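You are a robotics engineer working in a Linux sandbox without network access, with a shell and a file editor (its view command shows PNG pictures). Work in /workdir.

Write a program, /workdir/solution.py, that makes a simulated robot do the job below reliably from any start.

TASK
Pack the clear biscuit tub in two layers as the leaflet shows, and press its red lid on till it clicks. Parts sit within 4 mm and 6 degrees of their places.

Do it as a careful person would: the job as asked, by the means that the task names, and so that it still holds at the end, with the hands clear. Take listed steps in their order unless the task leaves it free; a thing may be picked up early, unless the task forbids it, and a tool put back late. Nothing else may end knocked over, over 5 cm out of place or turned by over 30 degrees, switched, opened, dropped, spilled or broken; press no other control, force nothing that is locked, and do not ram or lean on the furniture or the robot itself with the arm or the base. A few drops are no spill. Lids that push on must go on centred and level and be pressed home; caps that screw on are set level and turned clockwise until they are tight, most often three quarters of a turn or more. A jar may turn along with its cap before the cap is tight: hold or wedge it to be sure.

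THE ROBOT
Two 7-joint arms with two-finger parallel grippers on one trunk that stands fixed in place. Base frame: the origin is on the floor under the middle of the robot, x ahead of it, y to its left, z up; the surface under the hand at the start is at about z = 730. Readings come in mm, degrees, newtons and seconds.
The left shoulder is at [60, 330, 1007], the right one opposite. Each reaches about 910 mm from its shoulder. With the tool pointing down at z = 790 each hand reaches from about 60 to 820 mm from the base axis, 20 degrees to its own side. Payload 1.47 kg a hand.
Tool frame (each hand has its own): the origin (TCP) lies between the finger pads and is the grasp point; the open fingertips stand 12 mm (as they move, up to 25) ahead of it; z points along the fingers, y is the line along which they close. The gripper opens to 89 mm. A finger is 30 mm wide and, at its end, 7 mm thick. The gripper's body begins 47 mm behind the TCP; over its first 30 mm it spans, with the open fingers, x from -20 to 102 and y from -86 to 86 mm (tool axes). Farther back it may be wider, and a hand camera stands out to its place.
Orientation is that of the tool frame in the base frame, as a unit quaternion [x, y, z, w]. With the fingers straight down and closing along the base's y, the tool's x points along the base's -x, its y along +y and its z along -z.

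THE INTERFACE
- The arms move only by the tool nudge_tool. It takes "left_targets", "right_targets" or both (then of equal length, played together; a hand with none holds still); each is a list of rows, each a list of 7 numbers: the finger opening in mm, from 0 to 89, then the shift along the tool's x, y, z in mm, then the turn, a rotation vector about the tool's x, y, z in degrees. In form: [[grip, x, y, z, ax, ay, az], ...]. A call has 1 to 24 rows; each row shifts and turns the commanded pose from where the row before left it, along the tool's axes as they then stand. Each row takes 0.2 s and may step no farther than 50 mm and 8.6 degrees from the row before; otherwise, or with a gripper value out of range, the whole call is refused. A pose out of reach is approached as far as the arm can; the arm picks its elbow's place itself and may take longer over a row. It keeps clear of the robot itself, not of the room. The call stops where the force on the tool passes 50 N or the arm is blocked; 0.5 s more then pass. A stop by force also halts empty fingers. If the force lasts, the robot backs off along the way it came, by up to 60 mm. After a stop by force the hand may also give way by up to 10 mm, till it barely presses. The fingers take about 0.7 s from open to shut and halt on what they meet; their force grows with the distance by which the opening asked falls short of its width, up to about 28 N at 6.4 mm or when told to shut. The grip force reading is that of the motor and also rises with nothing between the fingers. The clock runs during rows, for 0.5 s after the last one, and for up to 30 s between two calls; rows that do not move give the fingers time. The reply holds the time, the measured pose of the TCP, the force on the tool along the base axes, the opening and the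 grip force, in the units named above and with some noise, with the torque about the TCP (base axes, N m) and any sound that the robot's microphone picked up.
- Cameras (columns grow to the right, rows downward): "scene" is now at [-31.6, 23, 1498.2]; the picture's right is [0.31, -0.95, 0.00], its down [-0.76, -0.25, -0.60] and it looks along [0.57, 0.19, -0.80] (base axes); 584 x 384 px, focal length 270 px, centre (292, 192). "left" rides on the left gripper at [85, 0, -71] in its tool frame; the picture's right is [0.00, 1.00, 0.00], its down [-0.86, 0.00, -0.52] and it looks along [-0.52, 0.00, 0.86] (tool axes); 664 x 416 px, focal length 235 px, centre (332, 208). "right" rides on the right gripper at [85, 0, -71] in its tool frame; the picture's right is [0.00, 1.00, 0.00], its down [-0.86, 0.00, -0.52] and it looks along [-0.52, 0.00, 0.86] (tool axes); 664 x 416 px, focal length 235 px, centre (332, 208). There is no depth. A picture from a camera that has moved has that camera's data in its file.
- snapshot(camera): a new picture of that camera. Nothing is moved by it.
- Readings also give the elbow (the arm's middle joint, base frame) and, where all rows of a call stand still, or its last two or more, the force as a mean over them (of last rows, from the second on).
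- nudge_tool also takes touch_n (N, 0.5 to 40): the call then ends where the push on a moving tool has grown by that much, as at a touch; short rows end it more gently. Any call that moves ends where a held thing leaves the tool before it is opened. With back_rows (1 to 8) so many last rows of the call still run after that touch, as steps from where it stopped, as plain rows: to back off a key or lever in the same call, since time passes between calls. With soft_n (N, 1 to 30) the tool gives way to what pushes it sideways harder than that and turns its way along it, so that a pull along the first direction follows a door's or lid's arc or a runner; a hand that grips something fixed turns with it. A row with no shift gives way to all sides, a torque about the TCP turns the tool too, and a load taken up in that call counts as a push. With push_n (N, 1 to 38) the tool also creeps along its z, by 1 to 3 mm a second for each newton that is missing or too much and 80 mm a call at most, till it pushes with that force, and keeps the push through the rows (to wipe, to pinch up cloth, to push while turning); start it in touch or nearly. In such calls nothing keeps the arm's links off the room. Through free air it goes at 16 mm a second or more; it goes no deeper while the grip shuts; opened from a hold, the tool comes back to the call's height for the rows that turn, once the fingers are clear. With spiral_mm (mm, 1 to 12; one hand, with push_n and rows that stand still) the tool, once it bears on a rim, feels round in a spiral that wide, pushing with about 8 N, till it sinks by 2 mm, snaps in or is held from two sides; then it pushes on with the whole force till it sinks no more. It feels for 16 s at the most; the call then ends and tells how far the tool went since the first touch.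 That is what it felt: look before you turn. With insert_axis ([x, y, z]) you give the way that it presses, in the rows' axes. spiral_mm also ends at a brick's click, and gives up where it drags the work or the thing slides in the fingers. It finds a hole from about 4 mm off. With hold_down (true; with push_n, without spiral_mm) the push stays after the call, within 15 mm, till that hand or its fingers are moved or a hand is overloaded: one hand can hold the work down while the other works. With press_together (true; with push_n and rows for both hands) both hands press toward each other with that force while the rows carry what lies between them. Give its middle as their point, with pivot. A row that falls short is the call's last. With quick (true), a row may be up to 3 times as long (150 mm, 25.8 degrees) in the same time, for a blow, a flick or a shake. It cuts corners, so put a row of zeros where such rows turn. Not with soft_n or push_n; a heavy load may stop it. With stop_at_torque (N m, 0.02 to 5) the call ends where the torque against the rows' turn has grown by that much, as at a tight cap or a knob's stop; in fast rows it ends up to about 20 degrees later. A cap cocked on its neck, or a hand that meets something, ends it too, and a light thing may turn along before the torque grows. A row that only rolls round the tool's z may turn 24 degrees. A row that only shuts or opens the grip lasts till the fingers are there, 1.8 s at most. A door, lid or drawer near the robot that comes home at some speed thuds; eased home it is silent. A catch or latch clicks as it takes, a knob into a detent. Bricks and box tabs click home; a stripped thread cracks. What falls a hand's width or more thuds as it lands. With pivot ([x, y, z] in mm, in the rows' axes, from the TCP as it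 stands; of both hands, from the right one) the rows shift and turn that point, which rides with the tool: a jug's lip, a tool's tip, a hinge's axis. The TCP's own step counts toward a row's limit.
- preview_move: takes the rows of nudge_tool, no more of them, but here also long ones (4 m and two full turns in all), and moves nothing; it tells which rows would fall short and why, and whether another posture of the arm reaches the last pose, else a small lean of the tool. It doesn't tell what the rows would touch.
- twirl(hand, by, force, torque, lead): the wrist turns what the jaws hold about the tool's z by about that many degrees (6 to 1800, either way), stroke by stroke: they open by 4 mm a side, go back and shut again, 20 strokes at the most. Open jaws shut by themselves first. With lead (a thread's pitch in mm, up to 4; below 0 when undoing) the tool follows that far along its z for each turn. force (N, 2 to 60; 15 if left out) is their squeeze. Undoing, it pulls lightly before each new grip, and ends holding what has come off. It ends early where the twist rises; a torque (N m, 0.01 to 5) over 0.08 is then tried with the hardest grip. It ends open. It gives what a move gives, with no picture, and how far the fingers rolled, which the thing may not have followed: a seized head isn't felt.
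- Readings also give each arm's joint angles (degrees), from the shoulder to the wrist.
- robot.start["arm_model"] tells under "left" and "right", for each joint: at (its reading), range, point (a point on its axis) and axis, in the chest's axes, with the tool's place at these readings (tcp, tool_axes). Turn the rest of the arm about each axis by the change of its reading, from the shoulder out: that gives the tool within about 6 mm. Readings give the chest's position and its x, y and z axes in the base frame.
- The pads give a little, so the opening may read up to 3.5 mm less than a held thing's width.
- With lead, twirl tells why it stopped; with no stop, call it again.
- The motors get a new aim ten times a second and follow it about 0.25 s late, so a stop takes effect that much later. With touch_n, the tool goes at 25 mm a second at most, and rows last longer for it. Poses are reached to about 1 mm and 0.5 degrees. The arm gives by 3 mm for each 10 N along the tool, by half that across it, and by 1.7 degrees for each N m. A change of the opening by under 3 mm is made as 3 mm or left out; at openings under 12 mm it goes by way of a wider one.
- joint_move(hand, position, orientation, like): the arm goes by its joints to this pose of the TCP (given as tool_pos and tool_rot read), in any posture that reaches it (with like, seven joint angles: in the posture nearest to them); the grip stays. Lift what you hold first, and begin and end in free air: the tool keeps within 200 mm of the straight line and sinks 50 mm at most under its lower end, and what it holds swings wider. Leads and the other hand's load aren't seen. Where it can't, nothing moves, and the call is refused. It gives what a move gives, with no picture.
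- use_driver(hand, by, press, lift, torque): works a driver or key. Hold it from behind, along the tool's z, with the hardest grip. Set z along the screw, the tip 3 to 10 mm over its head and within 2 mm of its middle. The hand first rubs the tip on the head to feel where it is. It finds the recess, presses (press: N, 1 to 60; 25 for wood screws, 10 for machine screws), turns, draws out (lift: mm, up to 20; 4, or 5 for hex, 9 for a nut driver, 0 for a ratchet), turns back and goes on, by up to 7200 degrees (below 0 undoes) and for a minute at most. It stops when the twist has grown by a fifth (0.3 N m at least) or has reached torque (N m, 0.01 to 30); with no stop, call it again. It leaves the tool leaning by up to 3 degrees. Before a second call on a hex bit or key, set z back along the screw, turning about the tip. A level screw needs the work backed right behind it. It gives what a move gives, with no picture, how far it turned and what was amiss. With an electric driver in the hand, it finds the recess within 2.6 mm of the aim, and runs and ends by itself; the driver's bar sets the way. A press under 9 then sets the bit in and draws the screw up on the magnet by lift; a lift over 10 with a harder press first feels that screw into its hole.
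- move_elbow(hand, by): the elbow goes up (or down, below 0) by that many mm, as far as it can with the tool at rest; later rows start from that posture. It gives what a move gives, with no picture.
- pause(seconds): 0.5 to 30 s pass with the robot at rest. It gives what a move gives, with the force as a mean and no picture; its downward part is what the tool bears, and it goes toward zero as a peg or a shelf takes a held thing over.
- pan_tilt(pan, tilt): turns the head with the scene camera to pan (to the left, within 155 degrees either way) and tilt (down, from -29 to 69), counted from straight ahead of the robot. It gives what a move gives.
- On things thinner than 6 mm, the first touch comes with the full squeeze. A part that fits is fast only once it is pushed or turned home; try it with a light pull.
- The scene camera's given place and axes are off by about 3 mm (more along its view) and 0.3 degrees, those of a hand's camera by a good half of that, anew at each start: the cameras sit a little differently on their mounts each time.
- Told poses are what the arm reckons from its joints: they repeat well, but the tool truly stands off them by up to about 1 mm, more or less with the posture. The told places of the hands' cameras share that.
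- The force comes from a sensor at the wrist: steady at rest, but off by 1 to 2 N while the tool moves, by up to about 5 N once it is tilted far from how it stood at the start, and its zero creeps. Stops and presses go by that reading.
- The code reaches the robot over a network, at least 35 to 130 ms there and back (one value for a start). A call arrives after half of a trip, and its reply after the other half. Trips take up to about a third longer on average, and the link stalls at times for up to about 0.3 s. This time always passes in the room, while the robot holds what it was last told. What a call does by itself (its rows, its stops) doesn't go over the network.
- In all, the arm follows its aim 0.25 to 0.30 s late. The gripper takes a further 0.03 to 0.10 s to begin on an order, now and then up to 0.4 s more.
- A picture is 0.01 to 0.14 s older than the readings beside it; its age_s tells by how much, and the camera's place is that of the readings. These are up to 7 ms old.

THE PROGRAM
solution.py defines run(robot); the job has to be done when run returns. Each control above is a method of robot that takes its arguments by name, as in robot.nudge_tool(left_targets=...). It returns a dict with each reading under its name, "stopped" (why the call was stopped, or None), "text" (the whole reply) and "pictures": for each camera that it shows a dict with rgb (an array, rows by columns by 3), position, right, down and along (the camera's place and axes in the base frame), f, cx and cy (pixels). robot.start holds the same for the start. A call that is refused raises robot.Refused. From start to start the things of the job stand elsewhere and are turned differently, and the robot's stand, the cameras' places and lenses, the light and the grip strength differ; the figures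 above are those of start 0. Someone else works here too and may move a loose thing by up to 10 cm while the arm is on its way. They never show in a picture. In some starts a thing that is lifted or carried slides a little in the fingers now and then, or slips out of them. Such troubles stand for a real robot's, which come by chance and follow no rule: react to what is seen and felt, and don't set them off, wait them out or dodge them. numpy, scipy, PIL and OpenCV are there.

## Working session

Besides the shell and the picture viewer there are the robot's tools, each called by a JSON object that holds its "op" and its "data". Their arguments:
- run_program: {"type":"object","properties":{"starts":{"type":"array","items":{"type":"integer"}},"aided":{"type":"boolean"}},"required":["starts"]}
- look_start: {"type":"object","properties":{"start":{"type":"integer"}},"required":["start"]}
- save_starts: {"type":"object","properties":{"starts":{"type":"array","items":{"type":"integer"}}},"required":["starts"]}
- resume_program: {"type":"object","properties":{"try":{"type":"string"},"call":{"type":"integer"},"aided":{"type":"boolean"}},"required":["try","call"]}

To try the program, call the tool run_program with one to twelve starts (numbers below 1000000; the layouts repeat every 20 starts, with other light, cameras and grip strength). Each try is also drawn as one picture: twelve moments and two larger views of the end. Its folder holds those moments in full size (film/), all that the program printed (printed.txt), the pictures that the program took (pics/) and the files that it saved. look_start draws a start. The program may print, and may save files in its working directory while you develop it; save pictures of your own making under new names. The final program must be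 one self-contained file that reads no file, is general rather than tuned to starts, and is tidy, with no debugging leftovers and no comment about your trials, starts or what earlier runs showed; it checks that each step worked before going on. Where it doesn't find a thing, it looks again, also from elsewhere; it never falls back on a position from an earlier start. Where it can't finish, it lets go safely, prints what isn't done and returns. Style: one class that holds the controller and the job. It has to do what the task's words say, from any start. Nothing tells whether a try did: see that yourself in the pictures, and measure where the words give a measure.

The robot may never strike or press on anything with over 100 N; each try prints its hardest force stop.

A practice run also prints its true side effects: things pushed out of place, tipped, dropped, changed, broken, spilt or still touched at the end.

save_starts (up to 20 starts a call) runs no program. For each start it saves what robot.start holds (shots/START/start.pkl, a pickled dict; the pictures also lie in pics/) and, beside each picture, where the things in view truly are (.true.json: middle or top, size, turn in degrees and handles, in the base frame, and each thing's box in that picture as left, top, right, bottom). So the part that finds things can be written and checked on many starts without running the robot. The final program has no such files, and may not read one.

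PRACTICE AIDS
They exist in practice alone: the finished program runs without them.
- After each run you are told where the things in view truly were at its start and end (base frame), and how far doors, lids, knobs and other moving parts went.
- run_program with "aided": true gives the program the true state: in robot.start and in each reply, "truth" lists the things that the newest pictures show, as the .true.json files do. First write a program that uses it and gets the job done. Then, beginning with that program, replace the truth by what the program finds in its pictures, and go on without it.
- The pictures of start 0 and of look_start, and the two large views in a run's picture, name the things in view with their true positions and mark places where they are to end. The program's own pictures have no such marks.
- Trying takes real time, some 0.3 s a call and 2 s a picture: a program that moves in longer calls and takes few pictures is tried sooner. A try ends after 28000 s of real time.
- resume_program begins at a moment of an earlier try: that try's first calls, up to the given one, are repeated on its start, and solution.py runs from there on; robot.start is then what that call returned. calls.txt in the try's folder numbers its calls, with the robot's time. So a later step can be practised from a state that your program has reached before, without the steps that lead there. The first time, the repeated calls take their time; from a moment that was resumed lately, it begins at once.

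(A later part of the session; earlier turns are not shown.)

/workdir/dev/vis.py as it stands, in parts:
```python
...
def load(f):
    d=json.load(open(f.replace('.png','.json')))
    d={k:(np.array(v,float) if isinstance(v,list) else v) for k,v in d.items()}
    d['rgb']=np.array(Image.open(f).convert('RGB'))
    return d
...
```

{"op": "run_program", "data": {"starts": [1,2,3,4,8,10,13,19], "aided": true}}

```text
start 1: the program ran to its end; ended at 35 s after 28 calls; force stops 0; side effects: none; picture: runs/010_start1/film.png
truly, at the start (base frame, mm): biscuit tub middle [563.0, 7.0, 761.0], turned -94.0 degrees; well insert middle [451.0, 213.0, 744.0], turned 72.0 degrees; ribbed insert middle [607.0, 212.0, 741.0], turned 85.0 degrees; pineapple biscuit middle [470.0, -209.0, 745.0], turned 90.0 degrees; pineapple biscuit middle [470.0, -268.0, 745.0], turned 130.0 degrees; pineapple biscuit middle [471.0, -327.0, 745.0], turned 170.0 degrees; pineapple biscuit middle [411.0, -209.0, 745.0], turned -150.0 degrees; pineapple biscuit middle [411.0, -268.0, 745.0], turned -110.0 degrees; pineapple biscuit middle [412.0, -327.0, 745.0], turned -70.0 degrees; cheese stick middle [428.0, 53.0, 741.0], turned -84.0 degrees; cheese stick middle [429.0, 6.0, 741.0], turned -93.0 degrees; cheese stick middle [429.0, -41.0, 741.0], turned -86.0 degrees; cheese stick middle [430.0, -88.0, 741.0], turned -95.0 degrees; tub lid middle [586.0, -254.0, 747.0], turned -88.0 degrees; biscuit sheet middle [441.0, -268.0, 734.0], turned -90.0 degrees; cheese stick sheet middle [429.0, -18.0, 734.0], turned -89.0 degrees
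truly, at the end (base frame, mm): biscuit tub middle [563.0, 7.0, 761.0], turned -94.0 degrees; well insert middle [451.0, 213.0, 744.0], turned 72.0 degrees; ribbed insert middle [607.0, 212.0, 741.0], turned 85.0 degrees; pineapple biscuit middle [470.0, -209.0, 745.0], turned 90.0 degrees; pineapple biscuit middle [470.0, -268.0, 745.0], turned 130.0 degrees; pineapple biscuit middle [471.0, -327.0, 745.0], turned 170.0 degrees; pineapple biscuit middle [411.0, -209.0, 745.0], turned -150.0 degrees; pineapple biscuit middle [411.0, -268.0, 745.0], turned -110.0 degrees; pineapple biscuit middle [412.0, -327.0, 745.0], turned -70.0 degrees; cheese stick middle [428.0, 53.0, 741.0], turned -84.0 degrees; cheese stick middle [429.0, 6.0, 741.0], turned -93.0 degrees; cheese stick middle [429.0, -41.0, 741.0], turned -86.0 degrees; cheese stick middle [430.0, -88.0, 741.0], turned -95.0 degrees; tub lid middle [586.0, -254.0, 747.0], turned -88.0 degrees; cheese stick sheet middle [429.0, -18.0, 734.0], turned -89.0 degrees; leaflet middle [779.0, -30.0, 863.0], turned -90.0 degrees

start 2: the program ran to its end; ended at 34 s after 28 calls; force stops 0; side effects: none; picture: runs/010_start2/film.png
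truly, at the start (base frame, mm): biscuit tub middle [627.0, 113.0, 761.0], turned 93.0 degrees; well insert middle [484.0, 310.0, 744.0], turned -92.0 degrees; ribbed insert middle [637.0, 340.0, 741.0], turned -104.0 degrees; pineapple biscuit middle [542.0, -80.0, 745.0], turned 88.0 degrees; pineapple biscuit middle [540.0, -139.0, 745.0], turned 128.0 degrees; pineapple biscuit middle [539.0, -198.0, 745.0], turned 168.0 degrees; pineapple biscuit middle [483.0, -78.0, 745.0], turned -152.0 degrees; pineapple biscuit middle [482.0, -137.0, 745.0], turned -112.0 degrees; pineapple biscuit middle [480.0, -196.0, 745.0], turned -72.0 degrees; cheese stick middle [488.0, 178.0, 741.0], turned -81.0 degrees; cheese stick middle [491.0, 131.0, 741.0], turned -90.0 degrees; cheese stick middle [494.0, 85.0, 741.0], turned -83.0 degrees; cheese stick middle [497.0, 38.0, 741.0], turned -92.0 degrees; tub lid middle [660.0, -105.0, 747.0], turned -90.0 degrees; biscuit sheet middle [511.0, -138.0, 734.0], turned -92.0 degrees; cheese stick sheet middle [493.0, 108.0, 734.0], turned -86.0 degrees
truly, at the end (base frame, mm): biscuit tub middle [627.0, 113.0, 761.0], turned 93.0 degrees; well insert middle [484.0, 310.0, 744.0], turned -92.0 degrees; ribbed insert middle [637.0, 340.0, 741.0], turned -104.0 degrees; pineapple biscuit middle [542.0, -80.0, 745.0], turned 88.0 degrees; pineapple biscuit middle [540.0, -139.0, 745.0], turned 128.0 degrees; pineapple biscuit middle [539.0, -198.0, 745.0], turned 168.0 degrees; pineapple biscuit middle [483.0, -78.0, 745.0], turned -152.0 degrees; pineapple biscuit middle [482.0, -137.0, 745.0], turned -112.0 degrees; pineapple biscuit middle [480.0, -196.0, 745.0], turned -72.0 degrees; cheese stick middle [488.0, 178.0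, 741.0], turned -81.0 degrees; cheese stick middle [491.0, 131.0, 741.0], turned -90.0 degrees; cheese stick middle [494.0, 85.0, 741.0], turned -83.0 degrees; cheese stick middle [497.0, 38.0, 741.0], turned -92.0 degrees; tub lid middle [660.0, -105.0, 747.0], turned -90.0 degrees; cheese stick sheet middle [493.0, 108.0, 734.0], turned -86.0 degrees; leaflet middle [829.0, 120.0, 863.0], turned -90.0 degrees

start 3: the program ran to its end; ended at 34 s after 28 calls; force stops 0; side effects: none; picture: runs/010_start3/film.png
truly, at the start (base frame, mm): biscuit tub middle [688.0, 97.0, 761.0], turned -86.0 degrees; well insert middle [541.0, 280.0, 744.0], turned -178.0 degrees; ribbed insert middle [696.0, 288.0, 741.0], turned -90.0 degrees; pineapple biscuit middle [584.0, -87.0, 745.0], turned 89.0 degrees; pineapple biscuit middle [583.0, -146.0, 745.0], turned 129.0 degrees; pineapple biscuit middle [581.0, -205.0, 745.0], turned 169.0 degrees; pineapple biscuit middle [526.0, -86.0, 745.0], turned -151.0 degrees; pineapple biscuit middle [524.0, -145.0, 745.0], turned -111.0 degrees; pineapple biscuit middle [523.0, -204.0, 745.0], turned -71.0 degrees; cheese stick middle [533.0, 154.0, 741.0], turned -86.0 degrees; cheese stick middle [532.0, 107.0, 741.0], turned -95.0 degrees; cheese stick middle [531.0, 60.0, 741.0], turned -88.0 degrees; cheese stick middle [530.0, 13.0, 741.0], turned -97.0 degrees; tub lid middle [704.0, -172.0, 747.0], turned -93.0 degrees; biscuit sheet middle [553.0, -145.0, 734.0], turned -91.0 degrees; cheese stick sheet middle [532.0, 83.0, 734.0], turned -91.0 degrees
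truly, at the end (base frame, mm): biscuit tub middle [688.0, 97.0, 761.0], turned -86.0 degrees; well insert middle [541.0, 280.0, 744.0], turned -178.0 degrees; ribbed insert middle [696.0, 288.0, 741.0], turned -90.0 degrees; pineapple biscuit middle [584.0, -87.0, 745.0], turned 89.0 degrees; pineapple biscuit middle [583.0, -146.0, 745.0], turned 129.0 degrees; pineapple biscuit middle [581.0, -205.0, 745.0], turned 169.0 degrees; pineapple biscuit middle [526.0, -86.0, 745.0], turned -151.0 degrees; pineapple biscuit middle [524.0, -145.0, 745.0], turned -111.0 degrees; pineapple biscuit middle [523.0, -204.0, 745.0], turned -71.0 degrees; cheese stick middle [533.0, 154.0, 741.0], turned -86.0 degrees; cheese stick middle [532.0, 107.0, 741.0], turned -95.0 degrees; cheese stick middle [531.0, 60.0, 741.0], turned -88.0 degrees; cheese stick middle [530.0, 13.0, 741.0], turned -97.0 degrees; tub lid middle [704.0, -172.0, 747.0], turned -93.0 degrees; leaflet middle [887.0, 61.0, 863.0], turned -89.0 degrees; cheese stick sheet middle [532.0, 83.0, 734.0], turned -91.0 degrees

start 4: the program ran to its end; ended at 38 s after 28 calls; force stops 0; side effects: none; picture: runs/010_start4/film.png
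truly, at the start (base frame, mm): biscuit tub middle [580.0, 49.0, 761.0], turned -75.0 degrees; well insert middle [446.0, 277.0, 744.0], turned -83.0 degrees; ribbed insert middle [593.0, 300.0, 741.0], turned -99.0 degrees; pineapple biscuit middle [478.0, -100.0, 745.0], turned 91.0 degrees; pineapple biscuit middle [479.0, -159.0, 745.0], turned 131.0 degrees; pineapple biscuit middle [480.0, -218.0, 745.0], turned 171.0 degrees; pineapple biscuit middle [419.0, -101.0, 745.0], turned -149.0 degrees; pineapple biscuit middle [420.0, -160.0, 745.0], turned -109.0 degrees; pineapple biscuit middle [422.0, -219.0, 745.0], turned -69.0 degrees; cheese stick middle [431.0, 125.0, 741.0], turned -82.0 degrees; cheese stick middle [434.0, 78.0, 741.0], turned -91.0 degrees; cheese stick middle [436.0, 31.0, 741.0], turned -84.0 degrees; cheese stick middle [439.0, -16.0, 741.0], turned -93.0 degrees; tub lid middle [660.0, -283.0, 747.0], turned -167.0 degrees; biscuit sheet middle [450.0, -160.0, 734.0], turned -89.0 degrees; leaflet middle [779.0, 70.0, 863.0], turned -90.0 degrees
truly, at the end (base frame, mm): biscuit tub middle [580.0, 49.0, 761.0], turned -75.0 degrees; well insert middle [446.0, 277.0, 744.0], turned -83.0 degrees; ribbed insert middle [593.0, 300.0, 741.0], turned -99.0 degrees; pineapple biscuit middle [478.0, -100.0, 745.0], turned 91.0 degrees; pineapple biscuit middle [479.0, -159.0, 745.0], turned 131.0 degrees; pineapple biscuit middle [480.0, -218.0, 745.0], turned 171.0 degrees; pineapple biscuit middle [419.0, -101.0, 745.0], turned -149.0 degrees; pineapple biscuit middle [420.0, -160.0, 745.0], turned -109.0 degrees; pineapple biscuit middle [422.0, -219.0, 745.0], turned -69.0 degrees; cheese stick middle [431.0, 125.0, 741.0],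 turned -82.0 degrees; cheese stick middle [434.0, 78.0, 741.0], turned -91.0 degrees; cheese stick middle [436.0, 31.0, 741.0], turned -84.0 degrees; cheese stick middle [439.0, -16.0, 741.0], turned -93.0 degrees; tub lid middle [660.0, -283.0, 747.0], turned -167.0 degrees; cheese stick sheet middle [435.0, 55.0, 734.0], turned -87.0 degrees; leaflet middle [779.0, 70.0, 863.0], turned -90.0 degrees

start 8: the program ran to its end; ended at 40 s after 28 calls; force stops 0; side effects: none; picture: runs/010_start8/film.png
truly, at the start (base frame, mm): biscuit tub middle [608.0, 157.0, 761.0], turned -91.0 degrees; well insert middle [450.0, 358.0, 744.0], turned -82.0 degrees; ribbed insert middle [603.0, 437.0, 741.0], turned 76.0 degrees; pineapple biscuit middle [488.0, -75.0, 745.0], turned 84.0 degrees; pineapple biscuit middle [482.0, -134.0, 745.0], turned 124.0 degrees; pineapple biscuit middle [477.0, -193.0, 745.0], turned 164.0 degrees; pineapple biscuit middle [430.0, -70.0, 745.0], turned -156.0 degrees; pineapple biscuit middle [424.0, -128.0, 745.0], turned -116.0 degrees; pineapple biscuit middle [418.0, -187.0, 745.0], turned -76.0 degrees; cheese stick middle [458.0, 184.0, 741.0], turned -99.0 degrees; cheese stick middle [447.0, 139.0, 741.0], turned -108.0 degrees; cheese stick middle [436.0, 93.0, 741.0], turned -101.0 degrees; cheese stick middle [424.0, 47.0, 741.0], turned -110.0 degrees; tub lid middle [610.0, -105.0, 747.0], turned -90.0 degrees; biscuit sheet middle [453.0, -131.0, 734.0], turned -96.0 degrees; barrel cap middle [500.0, -385.0, 737.0], turned 90.0 degrees
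truly, at the end (base frame, mm): biscuit tub middle [608.0, 157.0, 761.0], turned -91.0 degrees; well insert middle [450.0, 358.0, 744.0], turned -82.0 degrees; ribbed insert middle [603.0, 437.0, 741.0], turned 76.0 degrees; pineapple biscuit middle [488.0, -75.0, 745.0], turned 84.0 degrees; pineapple biscuit middle [482.0, -134.0, 745.0], turned 124.0 degrees; pineapple biscuit middle [477.0, -193.0, 745.0], turned 164.0 degrees; pineapple biscuit middle [430.0, -70.0, 745.0], turned -156.0 degrees; pineapple biscuit middle [424.0, -128.0, 745.0], turned -116.0 degrees; pineapple biscuit middle [418.0, -187.0, 745.0], turned -76.0 degrees; cheese stick middle [458.0, 184.0, 741.0], turned -99.0 degrees; cheese stick middle [447.0, 139.0, 741.0], turned -108.0 degrees; cheese stick middle [436.0, 93.0, 741.0], turned -101.0 degrees; cheese stick middle [424.0, 47.0, 741.0], turned -110.0 degrees; tub lid middle [610.0, -105.0, 747.0], turned -90.0 degrees; leaflet middle [792.0, 84.0, 863.0], turned -90.0 degrees; cheese stick sheet middle [441.0, 116.0, 734.0], turned -104.0 degrees

start 10: the program ran to its end; ended at 37 s after 28 calls; force stops 0; side effects: none; picture: runs/010_start10/film.png
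truly, at the start (base frame, mm): biscuit tub middle [678.0, 42.0, 761.0], turned -85.0 degrees; well insert middle [536.0, 211.0, 744.0], turned 7.0 degrees; ribbed insert middle [694.0, 252.0, 741.0], turned -89.0 degrees; pineapple biscuit middle [576.0, -149.0, 745.0], turned 88.0 degrees; pineapple biscuit middle [575.0, -208.0, 745.0], turned 128.0 degrees; pineapple biscuit middle [573.0, -267.0, 745.0], turned 168.0 degrees; pineapple biscuit middle [518.0, -148.0, 745.0], turned -152.0 degrees; pineapple biscuit middle [516.0, -207.0, 745.0], turned -112.0 degrees; pineapple biscuit middle [514.0, -266.0, 745.0], turned -72.0 degrees; cheese stick middle [521.0, 79.0, 741.0], turned -89.0 degrees; cheese stick middle [518.0, 32.0, 741.0], turned -98.0 degrees; cheese stick middle [515.0, -14.0, 741.0], turned -91.0 degrees; cheese stick middle [511.0, -61.0, 741.0], turned -100.0 degrees; tub lid middle [697.0, -204.0, 747.0], turned -90.0 degrees; cheese stick sheet middle [516.0, 9.0, 734.0], turned -94.0 degrees; biscuit sheet middle [545.0, -208.0, 734.0], turned -92.0 degrees
truly, at the end (base frame, mm): biscuit tub middle [678.0, 42.0, 761.0], turned -85.0 degrees; well insert middle [536.0, 211.0, 744.0], turned 7.0 degrees; ribbed insert middle [694.0, 252.0, 741.0], turned -89.0 degrees; pineapple biscuit middle [576.0, -149.0, 745.0], turned 88.0 degrees; pineapple biscuit middle [575.0, -208.0, 745.0], turned 128.0 degrees; pineapple biscuit middle [573.0, -267.0, 745.0], turned 168.0 degrees; pineapple biscuit middle [518.0, -148.0, 745.0], turned -152.0 degrees; pineapple biscuit middle [516.0, -207.0, 745.0], turned -112.0 degrees; pineapple biscuit middle [514.0, -266.0, 745.0], turned -72.0 degrees; cheese stick middle [521.0, 79.0, 741.0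], turned -89.0 degrees; cheese stick middle [518.0, 32.0, 741.0], turned -98.0 degrees; cheese stick middle [515.0, -14.0, 741.0], turned -91.0 degrees; cheese stick middle [511.0, -61.0, 741.0], turned -100.0 degrees; tub lid middle [697.0, -204.0, 747.0], turned -90.0 degrees; leaflet middle [879.0, 20.0, 863.0], turned -90.0 degrees; cheese stick sheet middle [516.0, 9.0, 734.0], turned -94.0 degrees

start 13: the program ran to its end; ended at 31 s after 24 calls; force stops 0; side effects: none; picture: runs/010_start13/film.png
truly, at the start (base frame, mm): biscuit tub middle [752.0, 153.0, 761.0], turned 94.0 degrees; well insert middle [612.0, 410.0, 744.0], turned -92.0 degrees; ribbed insert middle [754.0, 381.0, 741.0], turned -92.0 degrees; pineapple biscuit middle [636.0, -13.0, 745.0], turned 85.0 degrees; pineapple biscuit middle [630.0, -71.0, 745.0], turned 125.0 degrees; pineapple biscuit middle [625.0, -130.0, 745.0], turned 165.0 degrees; pineapple biscuit middle [577.0, -7.0, 745.0], turned -155.0 degrees; pineapple biscuit middle [572.0, -66.0, 745.0], turned -115.0 degrees; pineapple biscuit middle [567.0, -125.0, 745.0], turned -75.0 degrees; cheese stick middle [581.0, 240.0, 741.0], turned -78.0 degrees; cheese stick middle [587.0, 193.0, 741.0], turned -87.0 degrees; cheese stick middle [592.0, 147.0, 741.0], turned -80.0 degrees; cheese stick middle [598.0, 100.0, 741.0], turned -89.0 degrees; tub lid middle [760.0, -55.0, 747.0], turned -90.0 degrees; biscuit sheet middle [601.0, -69.0, 734.0], turned -95.0 degrees; cheese stick sheet middle [590.0, 170.0, 734.0], turned -83.0 degrees
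truly, at the end (base frame, mm): biscuit tub middle [752.0, 153.0, 761.0], turned 94.0 degrees; well insert middle [612.0, 410.0, 744.0], turned -92.0 degrees; ribbed insert middle [754.0, 381.0, 741.0], turned -92.0 degrees; pineapple biscuit middle [636.0, -13.0, 745.0], turned 85.0 degrees; pineapple biscuit middle [630.0, -71.0, 745.0], turned 125.0 degrees; pineapple biscuit middle [625.0, -130.0, 745.0], turned 165.0 degrees; pineapple biscuit middle [577.0, -7.0, 745.0], turned -155.0 degrees; pineapple biscuit middle [572.0, -66.0, 745.0], turned -115.0 degrees; pineapple biscuit middle [567.0, -125.0, 745.0], turned -75.0 degrees; cheese stick middle [581.0, 240.0, 741.0], turned -78.0 degrees; cheese stick middle [587.0, 193.0, 741.0], turned -87.0 degrees; cheese stick middle [592.0, 147.0, 741.0], turned -80.0 degrees; cheese stick middle [598.0, 100.0, 741.0], turned -89.0 degrees; tub lid middle [760.0, -55.0, 747.0], turned -90.0 degrees; leaflet middle [929.0, 170.0, 863.0], turned -90.0 degrees; cheese stick sheet middle [590.0, 170.0, 734.0], turned -83.0 degrees

start 19: the program ran to its end; ended at 36 s after 28 calls; force stops 0; side effects: none; picture: runs/010_start19/film.png
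truly, at the start (base frame, mm): biscuit tub middle [562.0, -62.0, 761.0], turned -92.0 degrees; well insert middle [448.0, 188.0, 744.0], turned -93.0 degrees; ribbed insert middle [584.0, 188.0, 741.0], turned -87.0 degrees; pineapple biscuit middle [463.0, -209.0, 745.0], turned 91.0 degrees; pineapple biscuit middle [463.0, -268.0, 745.0], turned 131.0 degrees; pineapple biscuit middle [464.0, -327.0, 745.0], turned 171.0 degrees; pineapple biscuit middle [404.0, -210.0, 745.0], turned -149.0 degrees; pineapple biscuit middle [405.0, -269.0, 745.0], turned -109.0 degrees; pineapple biscuit middle [405.0, -328.0, 745.0], turned -69.0 degrees; cheese stick middle [416.0, 53.0, 741.0], turned -77.0 degrees; cheese stick middle [422.0, 7.0, 741.0], turned -86.0 degrees; cheese stick middle [428.0, -40.0, 741.0], turned -79.0 degrees; cheese stick middle [435.0, -87.0, 741.0], turned -88.0 degrees; tub lid middle [616.0, -262.0, 747.0], turned -97.0 degrees; cheese stick sheet middle [425.0, -17.0, 734.0], turned -82.0 degrees; biscuit sheet middle [434.0, -269.0, 734.0], turned -89.0 degrees
truly, at the end (base frame, mm): biscuit tub middle [562.0, -62.0, 761.0], turned -92.0 degrees; well insert middle [448.0, 188.0, 744.0], turned -93.0 degrees; ribbed insert middle [584.0, 188.0, 741.0], turned -87.0 degrees; pineapple biscuit middle [463.0, -209.0, 745.0], turned 91.0 degrees; pineapple biscuit middle [463.0, -268.0, 745.0], turned 131.0 degrees; pineapple biscuit middle [464.0, -327.0, 745.0], turned 171.0 degrees; pineapple biscuit middle [404.0, -210.0, 745.0], turned -149.0 degrees; pineapple biscuit middle [405.0, -269.0, 745.0], turned -109.0 degrees; pineapple biscuit middle [405.0, -328.0, 745.0], turned -69.0 degrees; cheese stick middle [416.0, 53.0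, 741.0], turned -77.0 degrees; cheese stick middle [422.0, 7.0, 741.0], turned -86.0 degrees; cheese stick middle [428.0, -40.0, 741.0], turned -79.0 degrees; cheese stick middle [435.0, -87.0, 741.0], turned -88.0 degrees; tub lid middle [616.0, -262.0, 747.0], turned -97.0 degrees; cheese stick sheet middle [425.0, -17.0, 734.0], turned -82.0 degrees; biscuit sheet middle [434.0, -269.0, 734.0], turned -89.0 degrees
```

```bash
cd /workdir && ls . dev runs && cat dev/base.py dev/vis.py dev/mont.py && cat solution.py | tail -80
```

```text
.:
dev
pics
runs
shots
solution.py
start0

dev:
base.py
mont.py
vis.py

runs:
002_start0
003_start0
004_start0
005_start0
006_start0
007_start0
008_start0
009_start0
010_start1
010_start10
010_start13
010_start19
010_start2
010_start3
010_start4
010_start8
import numpy as np, pickle
from scipy.spatial.transform import Rotation as Rot

def down(yaw=0.0, pitch=0.0, roll=0.0):
    R=np.diag([-1.,1.,-1.])
    return Rot.from_euler('ZYX',[yaw,-pitch,roll],degrees=True).as_matrix()@R

class Base:
    def __init__(s,robot):
        s.r=robot; s.last=dict(robot.start)
        s.grip={h:float(min(89,s.last[h+'_opening'])) for h in('left','right')}
        s.log=[]
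        s.cmd={h:s.pose(h) for h in s.grip}
    def pose(s,h):
        return np.array(s.last[h+'_tool_pos'],float), Rot.from_quat(s.last[h+'_tool_rot']).as_matrix()
    def rows(s,h,p,R,g,step=45,turn=8.0):
        p0,R0=s.cmd[h]
        rv=Rot.from_matrix(R0.T@R).as_rotvec(degrees=True)
        n=int(max(1,np.ceil(np.linalg.norm(p-p0)/step),np.ceil(np.linalg.norm(rv)/turn)))
        out=[];Rk=R0
        for k in range(n):
            out.append([float(g),*map(float,Rk.T@(p-p0)/n),*map(float,rv/n)])
            Rk=Rk@Rot.from_rotvec(rv/n,degrees=True).as_matrix()
        return out
    def go(s,h,p=None,R=None,g=None,step=45,still=0,tag='',**kw):
        if g is not None: s.grip[h]=g
        if R is None: R=s.cmd[h][1]
        p=np.array(s.cmd[h][0] if p is None else p,float)
        rows=s.rows(h,p,R,s.grip[h],step)+[[s.grip[h],0,0,0,0,0,0]]*still
        for i in range(0,len(rows),24):
            r=s.r.nudge_tool(**{h+'_targets':rows[i:i+24]},**kw)
            s.last.update(r)
            if r['stopped']: break
        q,Q=s.pose(h)
        if r['stopped'] and 'line' in r['stopped']:
            p0=s.cmd[h][0]; d=(p-p0)/np.linalg.norm(p-p0)
            s.cmd[h]=(p0+d*(d@(q-p0)),R)
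        else: s.cmd[h]=(q,Q) if r['stopped'] else (p,R)
        extra={k:v for k,v in r.items() if not(k.startswith(('left','right','chest','head')) or k.startswith('stopped') or k in('text','time','truth','pictures','stopped'))}
        print(tag,h[0],'t',s.last['time'],'to',p.round(1),'err',(q-p).round(1),np.round(Rot.from_matrix(Q@R.T).as_rotvec(degrees=True),1),'F',s.last[h+'_force'],'open',s.last[h+'_opening'],s.last[h+'_gripper_force'],'J7',s.last[h+'_joint angles'][6],(s.last['stopped'] or '')[:70],extra or '')
        return s.last
    def snap(s,c):
        r=s.r.snapshot(camera=c); s.last.update(r)
        s.log.append(dict(s.last))
        return r['pictures'][c]
    def truth(s,names=None):
        for t in s.last.get('truth',[]):
            if names is None or any(n in t['name'] for n in names): print('   T',t['name'],t['centre'],t['yaw'],t['tilt'],t['foot_top_z'])
import numpy as np, cv2, json
from PIL import Image
def load(f):
    d=json.load(open(f.replace('.png','.json')))
    d={k:(np.array(v,float) if isinstance(v,list) else v) for k,v in d.items()}
    d['rgb']=np.array(Image.open(f).convert('RGB'))
    return d
def proj(c,P):
    d=np.asarray(P,float)-c['position']
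    z=d@c['along']
    return np.stack([c['cx']+c['f']*(d@c['right'])/z,c['cy']+c['f']*(d@c['down'])/z],-1)
def ray(c,uv):
    uv=np.asarray(uv,float)
    return c['along']+np.multiply.outer((uv[...,0]-c['cx'])/c['f'],c['right'])+np.multiply.outer((uv[...,1]-c['cy'])/c['f'],c['down'])
def ortho(c,centre,yaw,z,half=(95,70),s=5,grid=10):
    a=np.radians(yaw); e1=np.array([np.cos(a),np.sin(a),0]); e2=np.array([-np.sin(a),np.cos(a),0])
    u=np.arange(-half[0]*s,half[0]*s+1)/s; v=-np.arange(-half[1]*s,half[1]*s+1)/s
    P=np.array([centre[0],centre[1],z])+u[None,:,None]*e1+v[:,None,None]*e2
    uv=(proj(c,P)-0.5).astype(np.float32)
    im=cv2.remap(c['rgb'],uv[...,0],uv[...,1],cv2.INTER_CUBIC)
    if grid:
        for x in range(-(half[0]//grid)*grid,half[0]+1,grid):
            for y in range(-(half[1]//grid)*grid,half[1]+1,grid):
                cv2.circle(im,(int((x+half[0])*s),int((half[1]-y)*s)),2 if x*y==0 else 1,(255,0,255) if x*y==0 else (0,0,255),-1)
    return im
import sys
from PIL import Image, ImageDraw
def mont(files,out,cols=2,scale=1.5,rot=True,crop=None):
    ims=[]
    for f in files:
        im=Image.open(f).convert('RGB')
        if crop: im=im.crop(crop)
        if rot and 'scene' not in f: im=im.rotate(180)
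        im=im.resize((int(im.width*scale),int(im.height*scale)),Image.LANCZOS)
        ImageDraw.Draw(im).text((4,4),f.split('/')[-1],fill=(255,0,255))
        ims.append(im)
    w=max(i.width for i in ims);h=max(i.height for i in ims)
    M=Image.new('RGB',(w*cols,h*((len(ims)+cols-1)//cols)))
    for k,i in enumerate(ims): M.paste(i,((k%cols)*w,(k//cols)*h))
    M.save(out)
if __name__=='__main__':
    mont(sys.argv[4:],sys.argv[1],int(sys.argv[2]),float(sys.argv[3]))
    def __init__(s,robot):
        s.r=robot; s.last=dict(robot.start)
        s.grip={h:float(min(89,s.last[h+'_opening'])) for h in('left','right')}
        s.log=[]
        s.cmd={h:s.pose(h) for h in s.grip}
    def pose(s,h):
        return np.array(s.last[h+'_tool_pos'],float), Rot.from_quat(s.last[h+'_tool_rot']).as_matrix()
    def rows(s,h,p,R,g,step=45,turn=8.0):
        p0,R0=s.cmd[h]
        rv=Rot.from_matrix(R0.T@R).as_rotvec(degrees=True)
        n=int(max(1,np.ceil(np.linalg.norm(p-p0)/step),np.ceil(np.linalg.norm(rv)/turn)))
        out=[];Rk=R0
        for k in range(n):
            out.append([float(g),*map(float,Rk.T@(p-p0)/n),*map(float,rv/n)])
            Rk=Rk@Rot.from_rotvec(rv/n,degrees=True).as_matrix()
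        return out
    def go(s,h,p=None,R=None,g=None,step=45,still=0,tag='',**kw):
        if g is not None: s.grip[h]=g
        if R is None: R=s.cmd[h][1]
        p=np.array(s.cmd[h][0] if p is None else p,float)
        rows=s.rows(h,p,R,s.grip[h],step)+[[s.grip[h],0,0,0,0,0,0]]*still
        for i in range(0,len(rows),24):
            r=s.r.nudge_tool(**{h+'_targets':rows[i:i+24]},**kw)
            s.last.update(r)
            if r['stopped']: break
        q,Q=s.pose(h)
        if r['stopped'] and 'line' in r['stopped']:
            p0=s.cmd[h][0]; d=(p-p0)/np.linalg.norm(p-p0)
            s.cmd[h]=(p0+d*(d@(q-p0)),R)
        else: s.cmd[h]=(q,Q) if r['stopped'] else (p,R)
        extra={k:v for k,v in r.items() if not(k.startswith(('left','right','chest','head')) or k.startswith('stopped') or k in('text','time','truth','pictures','stopped'))}
        print(tag,h[0],'t',s.last['time'],'to',p.round(1),'err',(q-p).round(1),np.round(Rot.from_matrix(Q@R.T).as_rotvec(degrees=True),1),'F',s.last[h+'_force'],'open',s.last[h+'_opening'],s.last[h+'_gripper_force'],'J7',s.last[h+'_joint angles'][6],(s.last['stopped'] or '')[:70],extra or '')
        return s.last
    def snap(s,c):
        r=s.r.snapshot(camera=c); s.last.update(r)
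        s.log.append(dict(s.last))
        return r['pictures'][c]
    def truth(s,names=None):
        for t in s.last.get('truth',[]):
            if names is None or any(n in t['name'] for n in names): print('   T',t['name'],t['centre'],t['yaw'],t['tilt'],t['foot_top_z'])
def run(robot):
    import builtins,json
    b=Base(robot); L='left'; Rr='right'
    T={}
    def upd():
        for t in b.last.get('truth',[]): T.setdefault(t['name'],[]); 
        for n in {t['name'] for t in b.last.get('truth',[])}: T[n]=[t for t in b.last['truth'] if t['name']==n]
    upd()
    out=[]
    def snap(h,tag):
        p=b.snap(h); out.append(dict(tag=tag,hand=h,pic=p,truth=b.last['truth'],pos=b.last[h+'_tool_pos'],rot=b.last[h+'_tool_rot'],opening=b.last[h+'_opening'])); upd()
    def xy(n): return np.mean([t['centre'][:2] for t in T[n]],0)
    def yaw(n): return (T[n][0]['yaw'])%180-90
    def lean(h,p,yw):
        S=np.array([60,330 if h==L else -330,1007.])
        for k in (0,5,-5,10,-10,15,-15,20,-20,25,-25,30,-30):
            R=down(yw,k); v=p-247*R[:,2]-S; a=v@R[:,2]; d=np.hypot(a,np.linalg.norm(v-a*R[:,2])-76)
            if d<635: return R
        return None
    def view(h,p,yw,tag):
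        p=np.array(p,float); R=lean(h,p,yw)
        if R is None: return
        b.go(h,p,R); snap(h,tag)
    b.go(Rr,[500,-200,1000],down(0,-8)); b.go(L,[500,260,1000],down(0,-8))
    snap(L,'survey'); snap(Rr,'survey')
    view(Rr,[*xy('pineapple biscuit'),850],0,'biscuits')
    view(Rr,[*xy('tub lid'),850],0,'lid0')
    view(Rr,[*xy('tub lid'),850],-90,'lid90')
    view(Rr,[*xy('biscuit tub'),870],-90+yaw('biscuit tub'),'tubR')
    b.go(Rr,[450,-330,950],down(-45))
    view(L,[*xy('ribbed insert'),840],5,'ribbed')
    view(L,[*xy('cheese stick'),840],0,'sticks')
    view(L,[*xy('well insert'),840],20,'well0')
    view(L,[*xy('well insert'),840],110,'well1')
    view(L,[*xy('well insert'),840],190,'well2')
    b.go(L,[*xy('well insert'),870],down(110))
    view(L,[*xy('biscuit tub'),870],90+yaw('biscuit tub'),'tub90')
    view(L,[*xy('biscuit tub'),870],yaw('biscuit tub'),'tub0')
    pickle.dump(out,open('views.pkl','wb'))
    import sys; print('\n'*3000)
```

```bash
cd /workdir && cat > dev/ld.py <<'E'
import pickle,numpy as np
from PIL import Image, ImageDraw
def views(s,run='010'):
    v=pickle.load(open(f'/workdir/runs/{run}_start{s}/views.pkl','rb'))
    return v
def sheet(ims,out,cols,scale=1.0,labels=None):
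    I=[Image.fromarray(np.ascontiguousarray(i)) for i in ims]
    I=[i.resize((int(i.width*scale),int(i.height*scale)),Image.LANCZOS) for i in I]
    w=max(i.width for i in I);h=max(i.height for i in I)
    M=Image.new('RGB',(w*cols,h*((len(I)+cols-1)//cols)))
    for k,i in enumerate(I):
        if labels: ImageDraw.Draw(i).text((4,4),str(labels[k]),fill=(255,0,255))
        M.paste(i,((k%cols)*w,(k//cols)*h))
    M.save(out)
E
python3 - <<'E'
import sys; sys.path.insert(0,'dev')
from ld import *
v=views(1)
print([(x['tag'],x['hand']) for x in v]); print(v[0]['pic'].keys()); print(v[0]['truth'][0])
sheet([x['pic']['rgb'][::-1,::-1] for x in v[:12]],'/tmp/a.png',3,1.0,[x['tag'] for x in v])
E
```

```text
[('survey', 'left'), ('survey', 'right'), ('biscuits', 'right'), ('lid0', 'right'), ('lid90', 'right'), ('tubR', 'right'), ('ribbed', 'left'), ('sticks', 'left'), ('well0', 'left'), ('well1', 'left'), ('well2', 'left'), ('tub90', 'left'), ('tub0', 'left')]
dict_keys(['position', 'right', 'down', 'along', 'f', 'cx', 'cy', 'age_s', 'rgb'])
{'name': 'biscuit tub', 'centre': [563.0, 7.0, 761.0], 'size': [168.0, 118.0, 62.0], 'yaw': -94.0, 'tilt': 0, 'foot_top_z': [730.0, 792.0]}
```

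View /tmp/a.png

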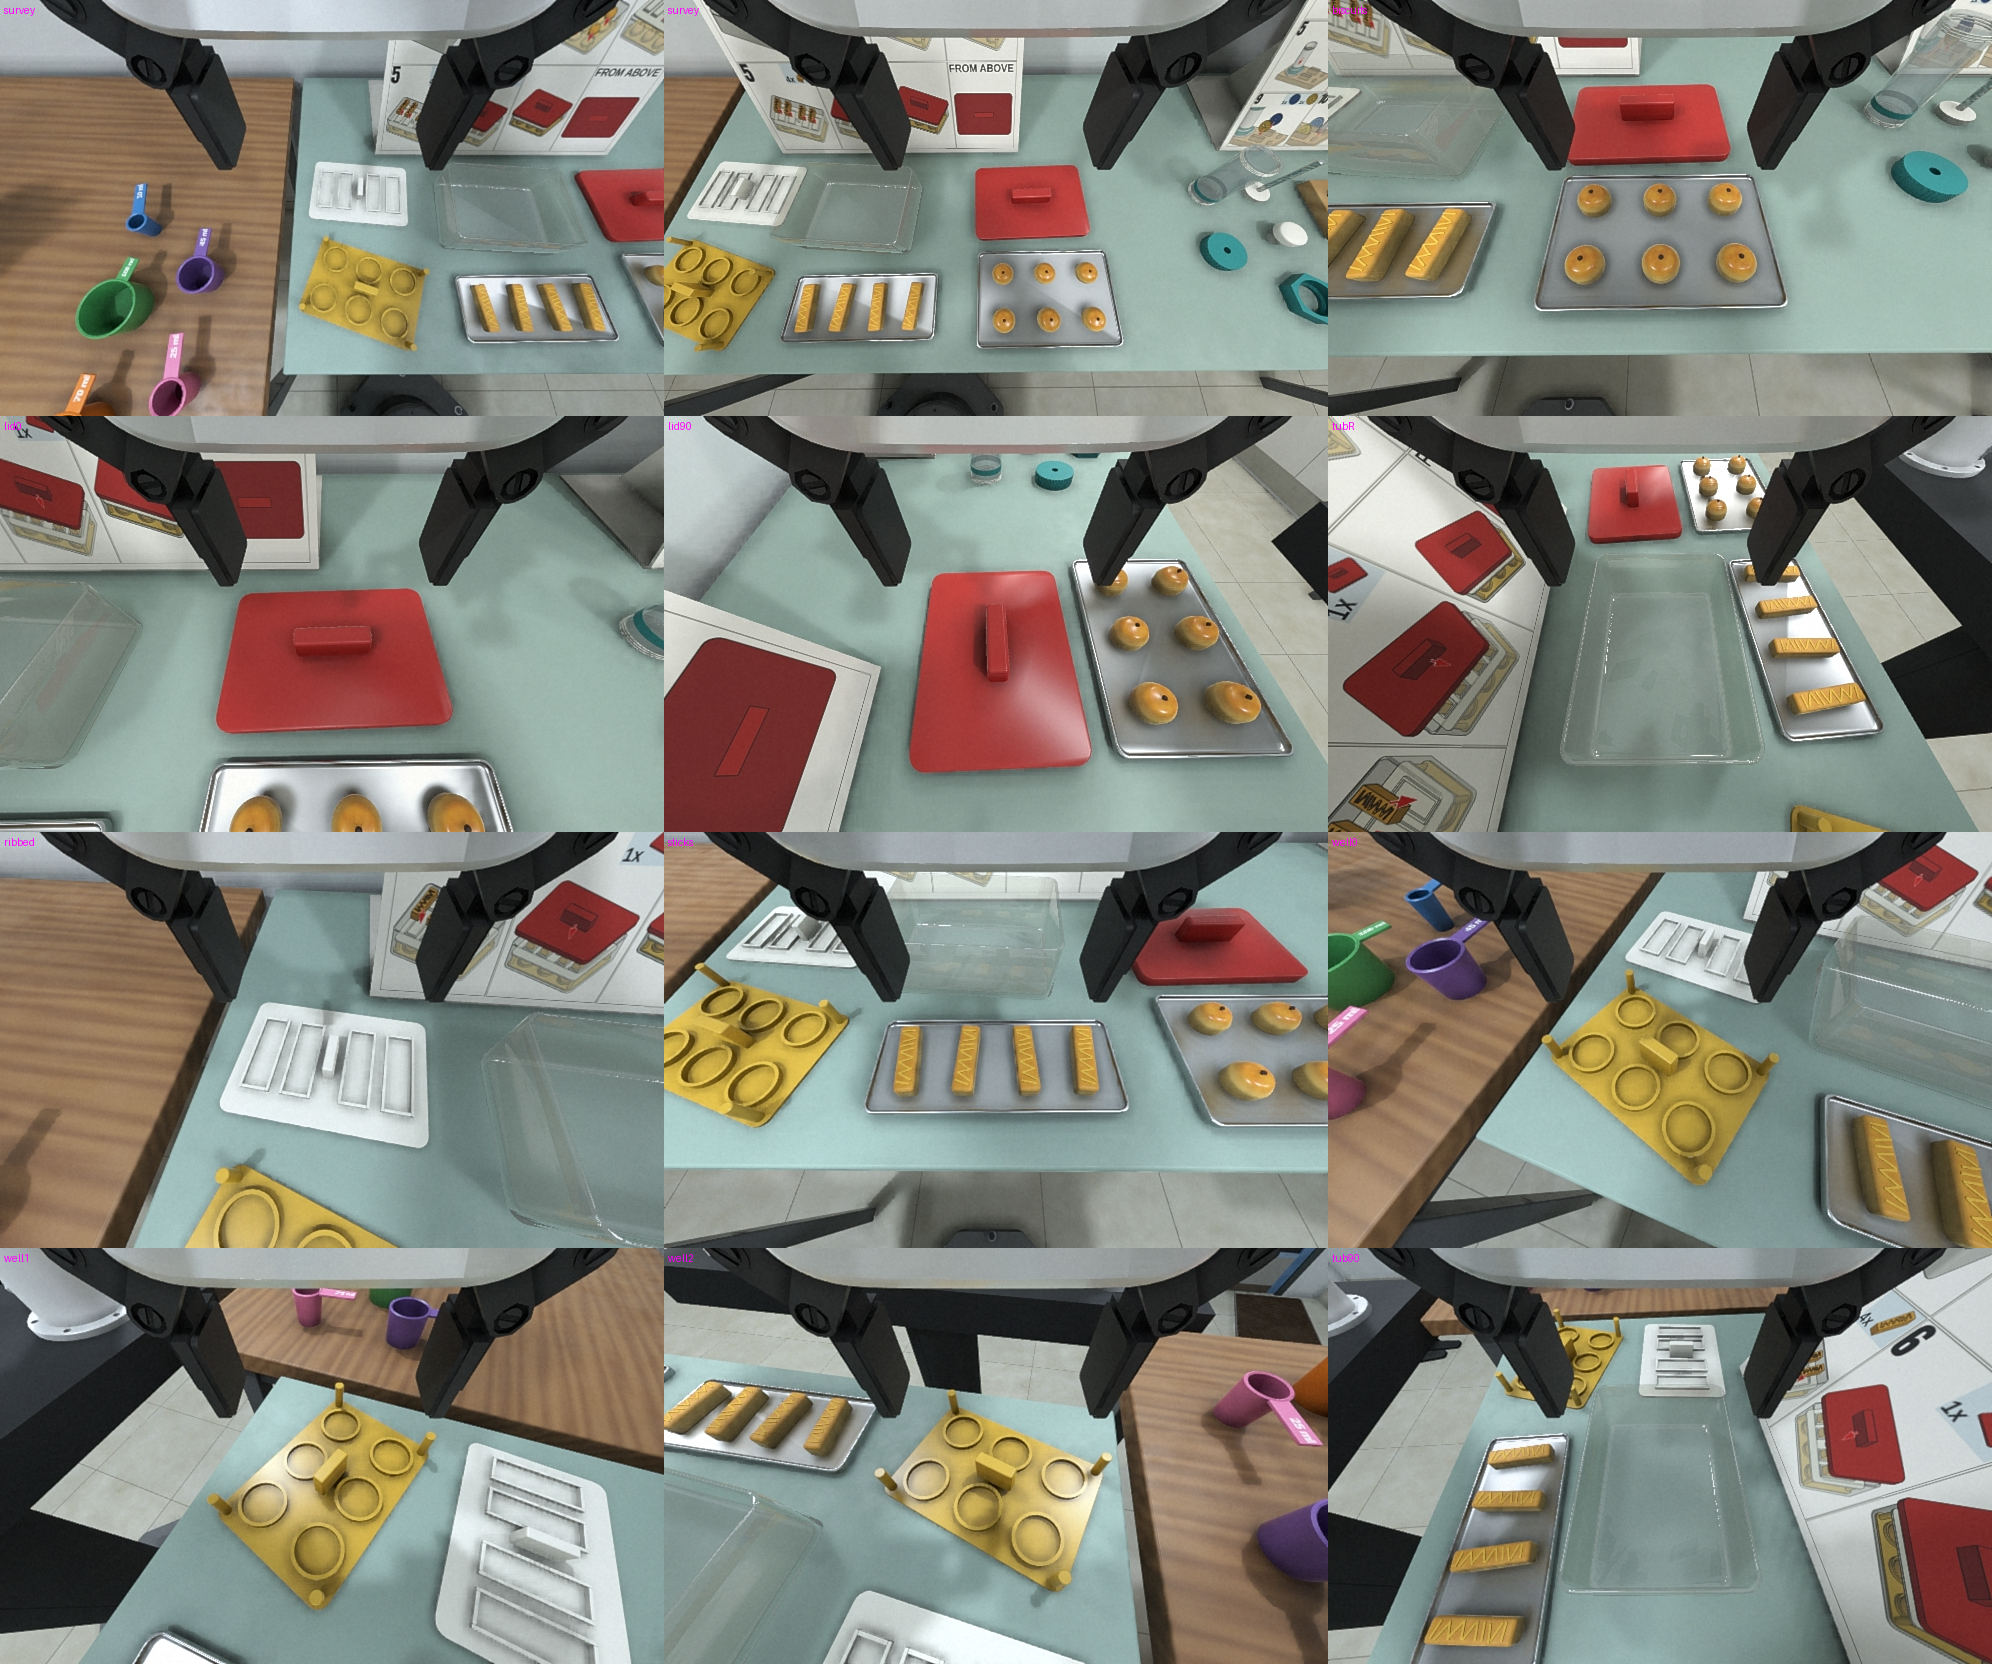

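```bash
cd /workdir && python3 - <<'E'
import sys; sys.path.insert(0,'dev')
from ld import *
ims=[];lab=[]
for s in (2,3,4,8,10,13,19):
    v=views(s)
    for t,h in (('survey','left'),('survey','right'),('tub90','left'),('tub0','left')):
        x=[x for x in v if x['tag']==t and x['hand']==h]
        ims.append(x[0]['pic']['rgb'][::-1,::-1] if x else np.zeros((416,664,3),np.uint8)); lab.append(f'{s} {t}')
sheet(ims,'/tmp/a.png',4,0.72,lab)
E
```

```text
(no output)
```

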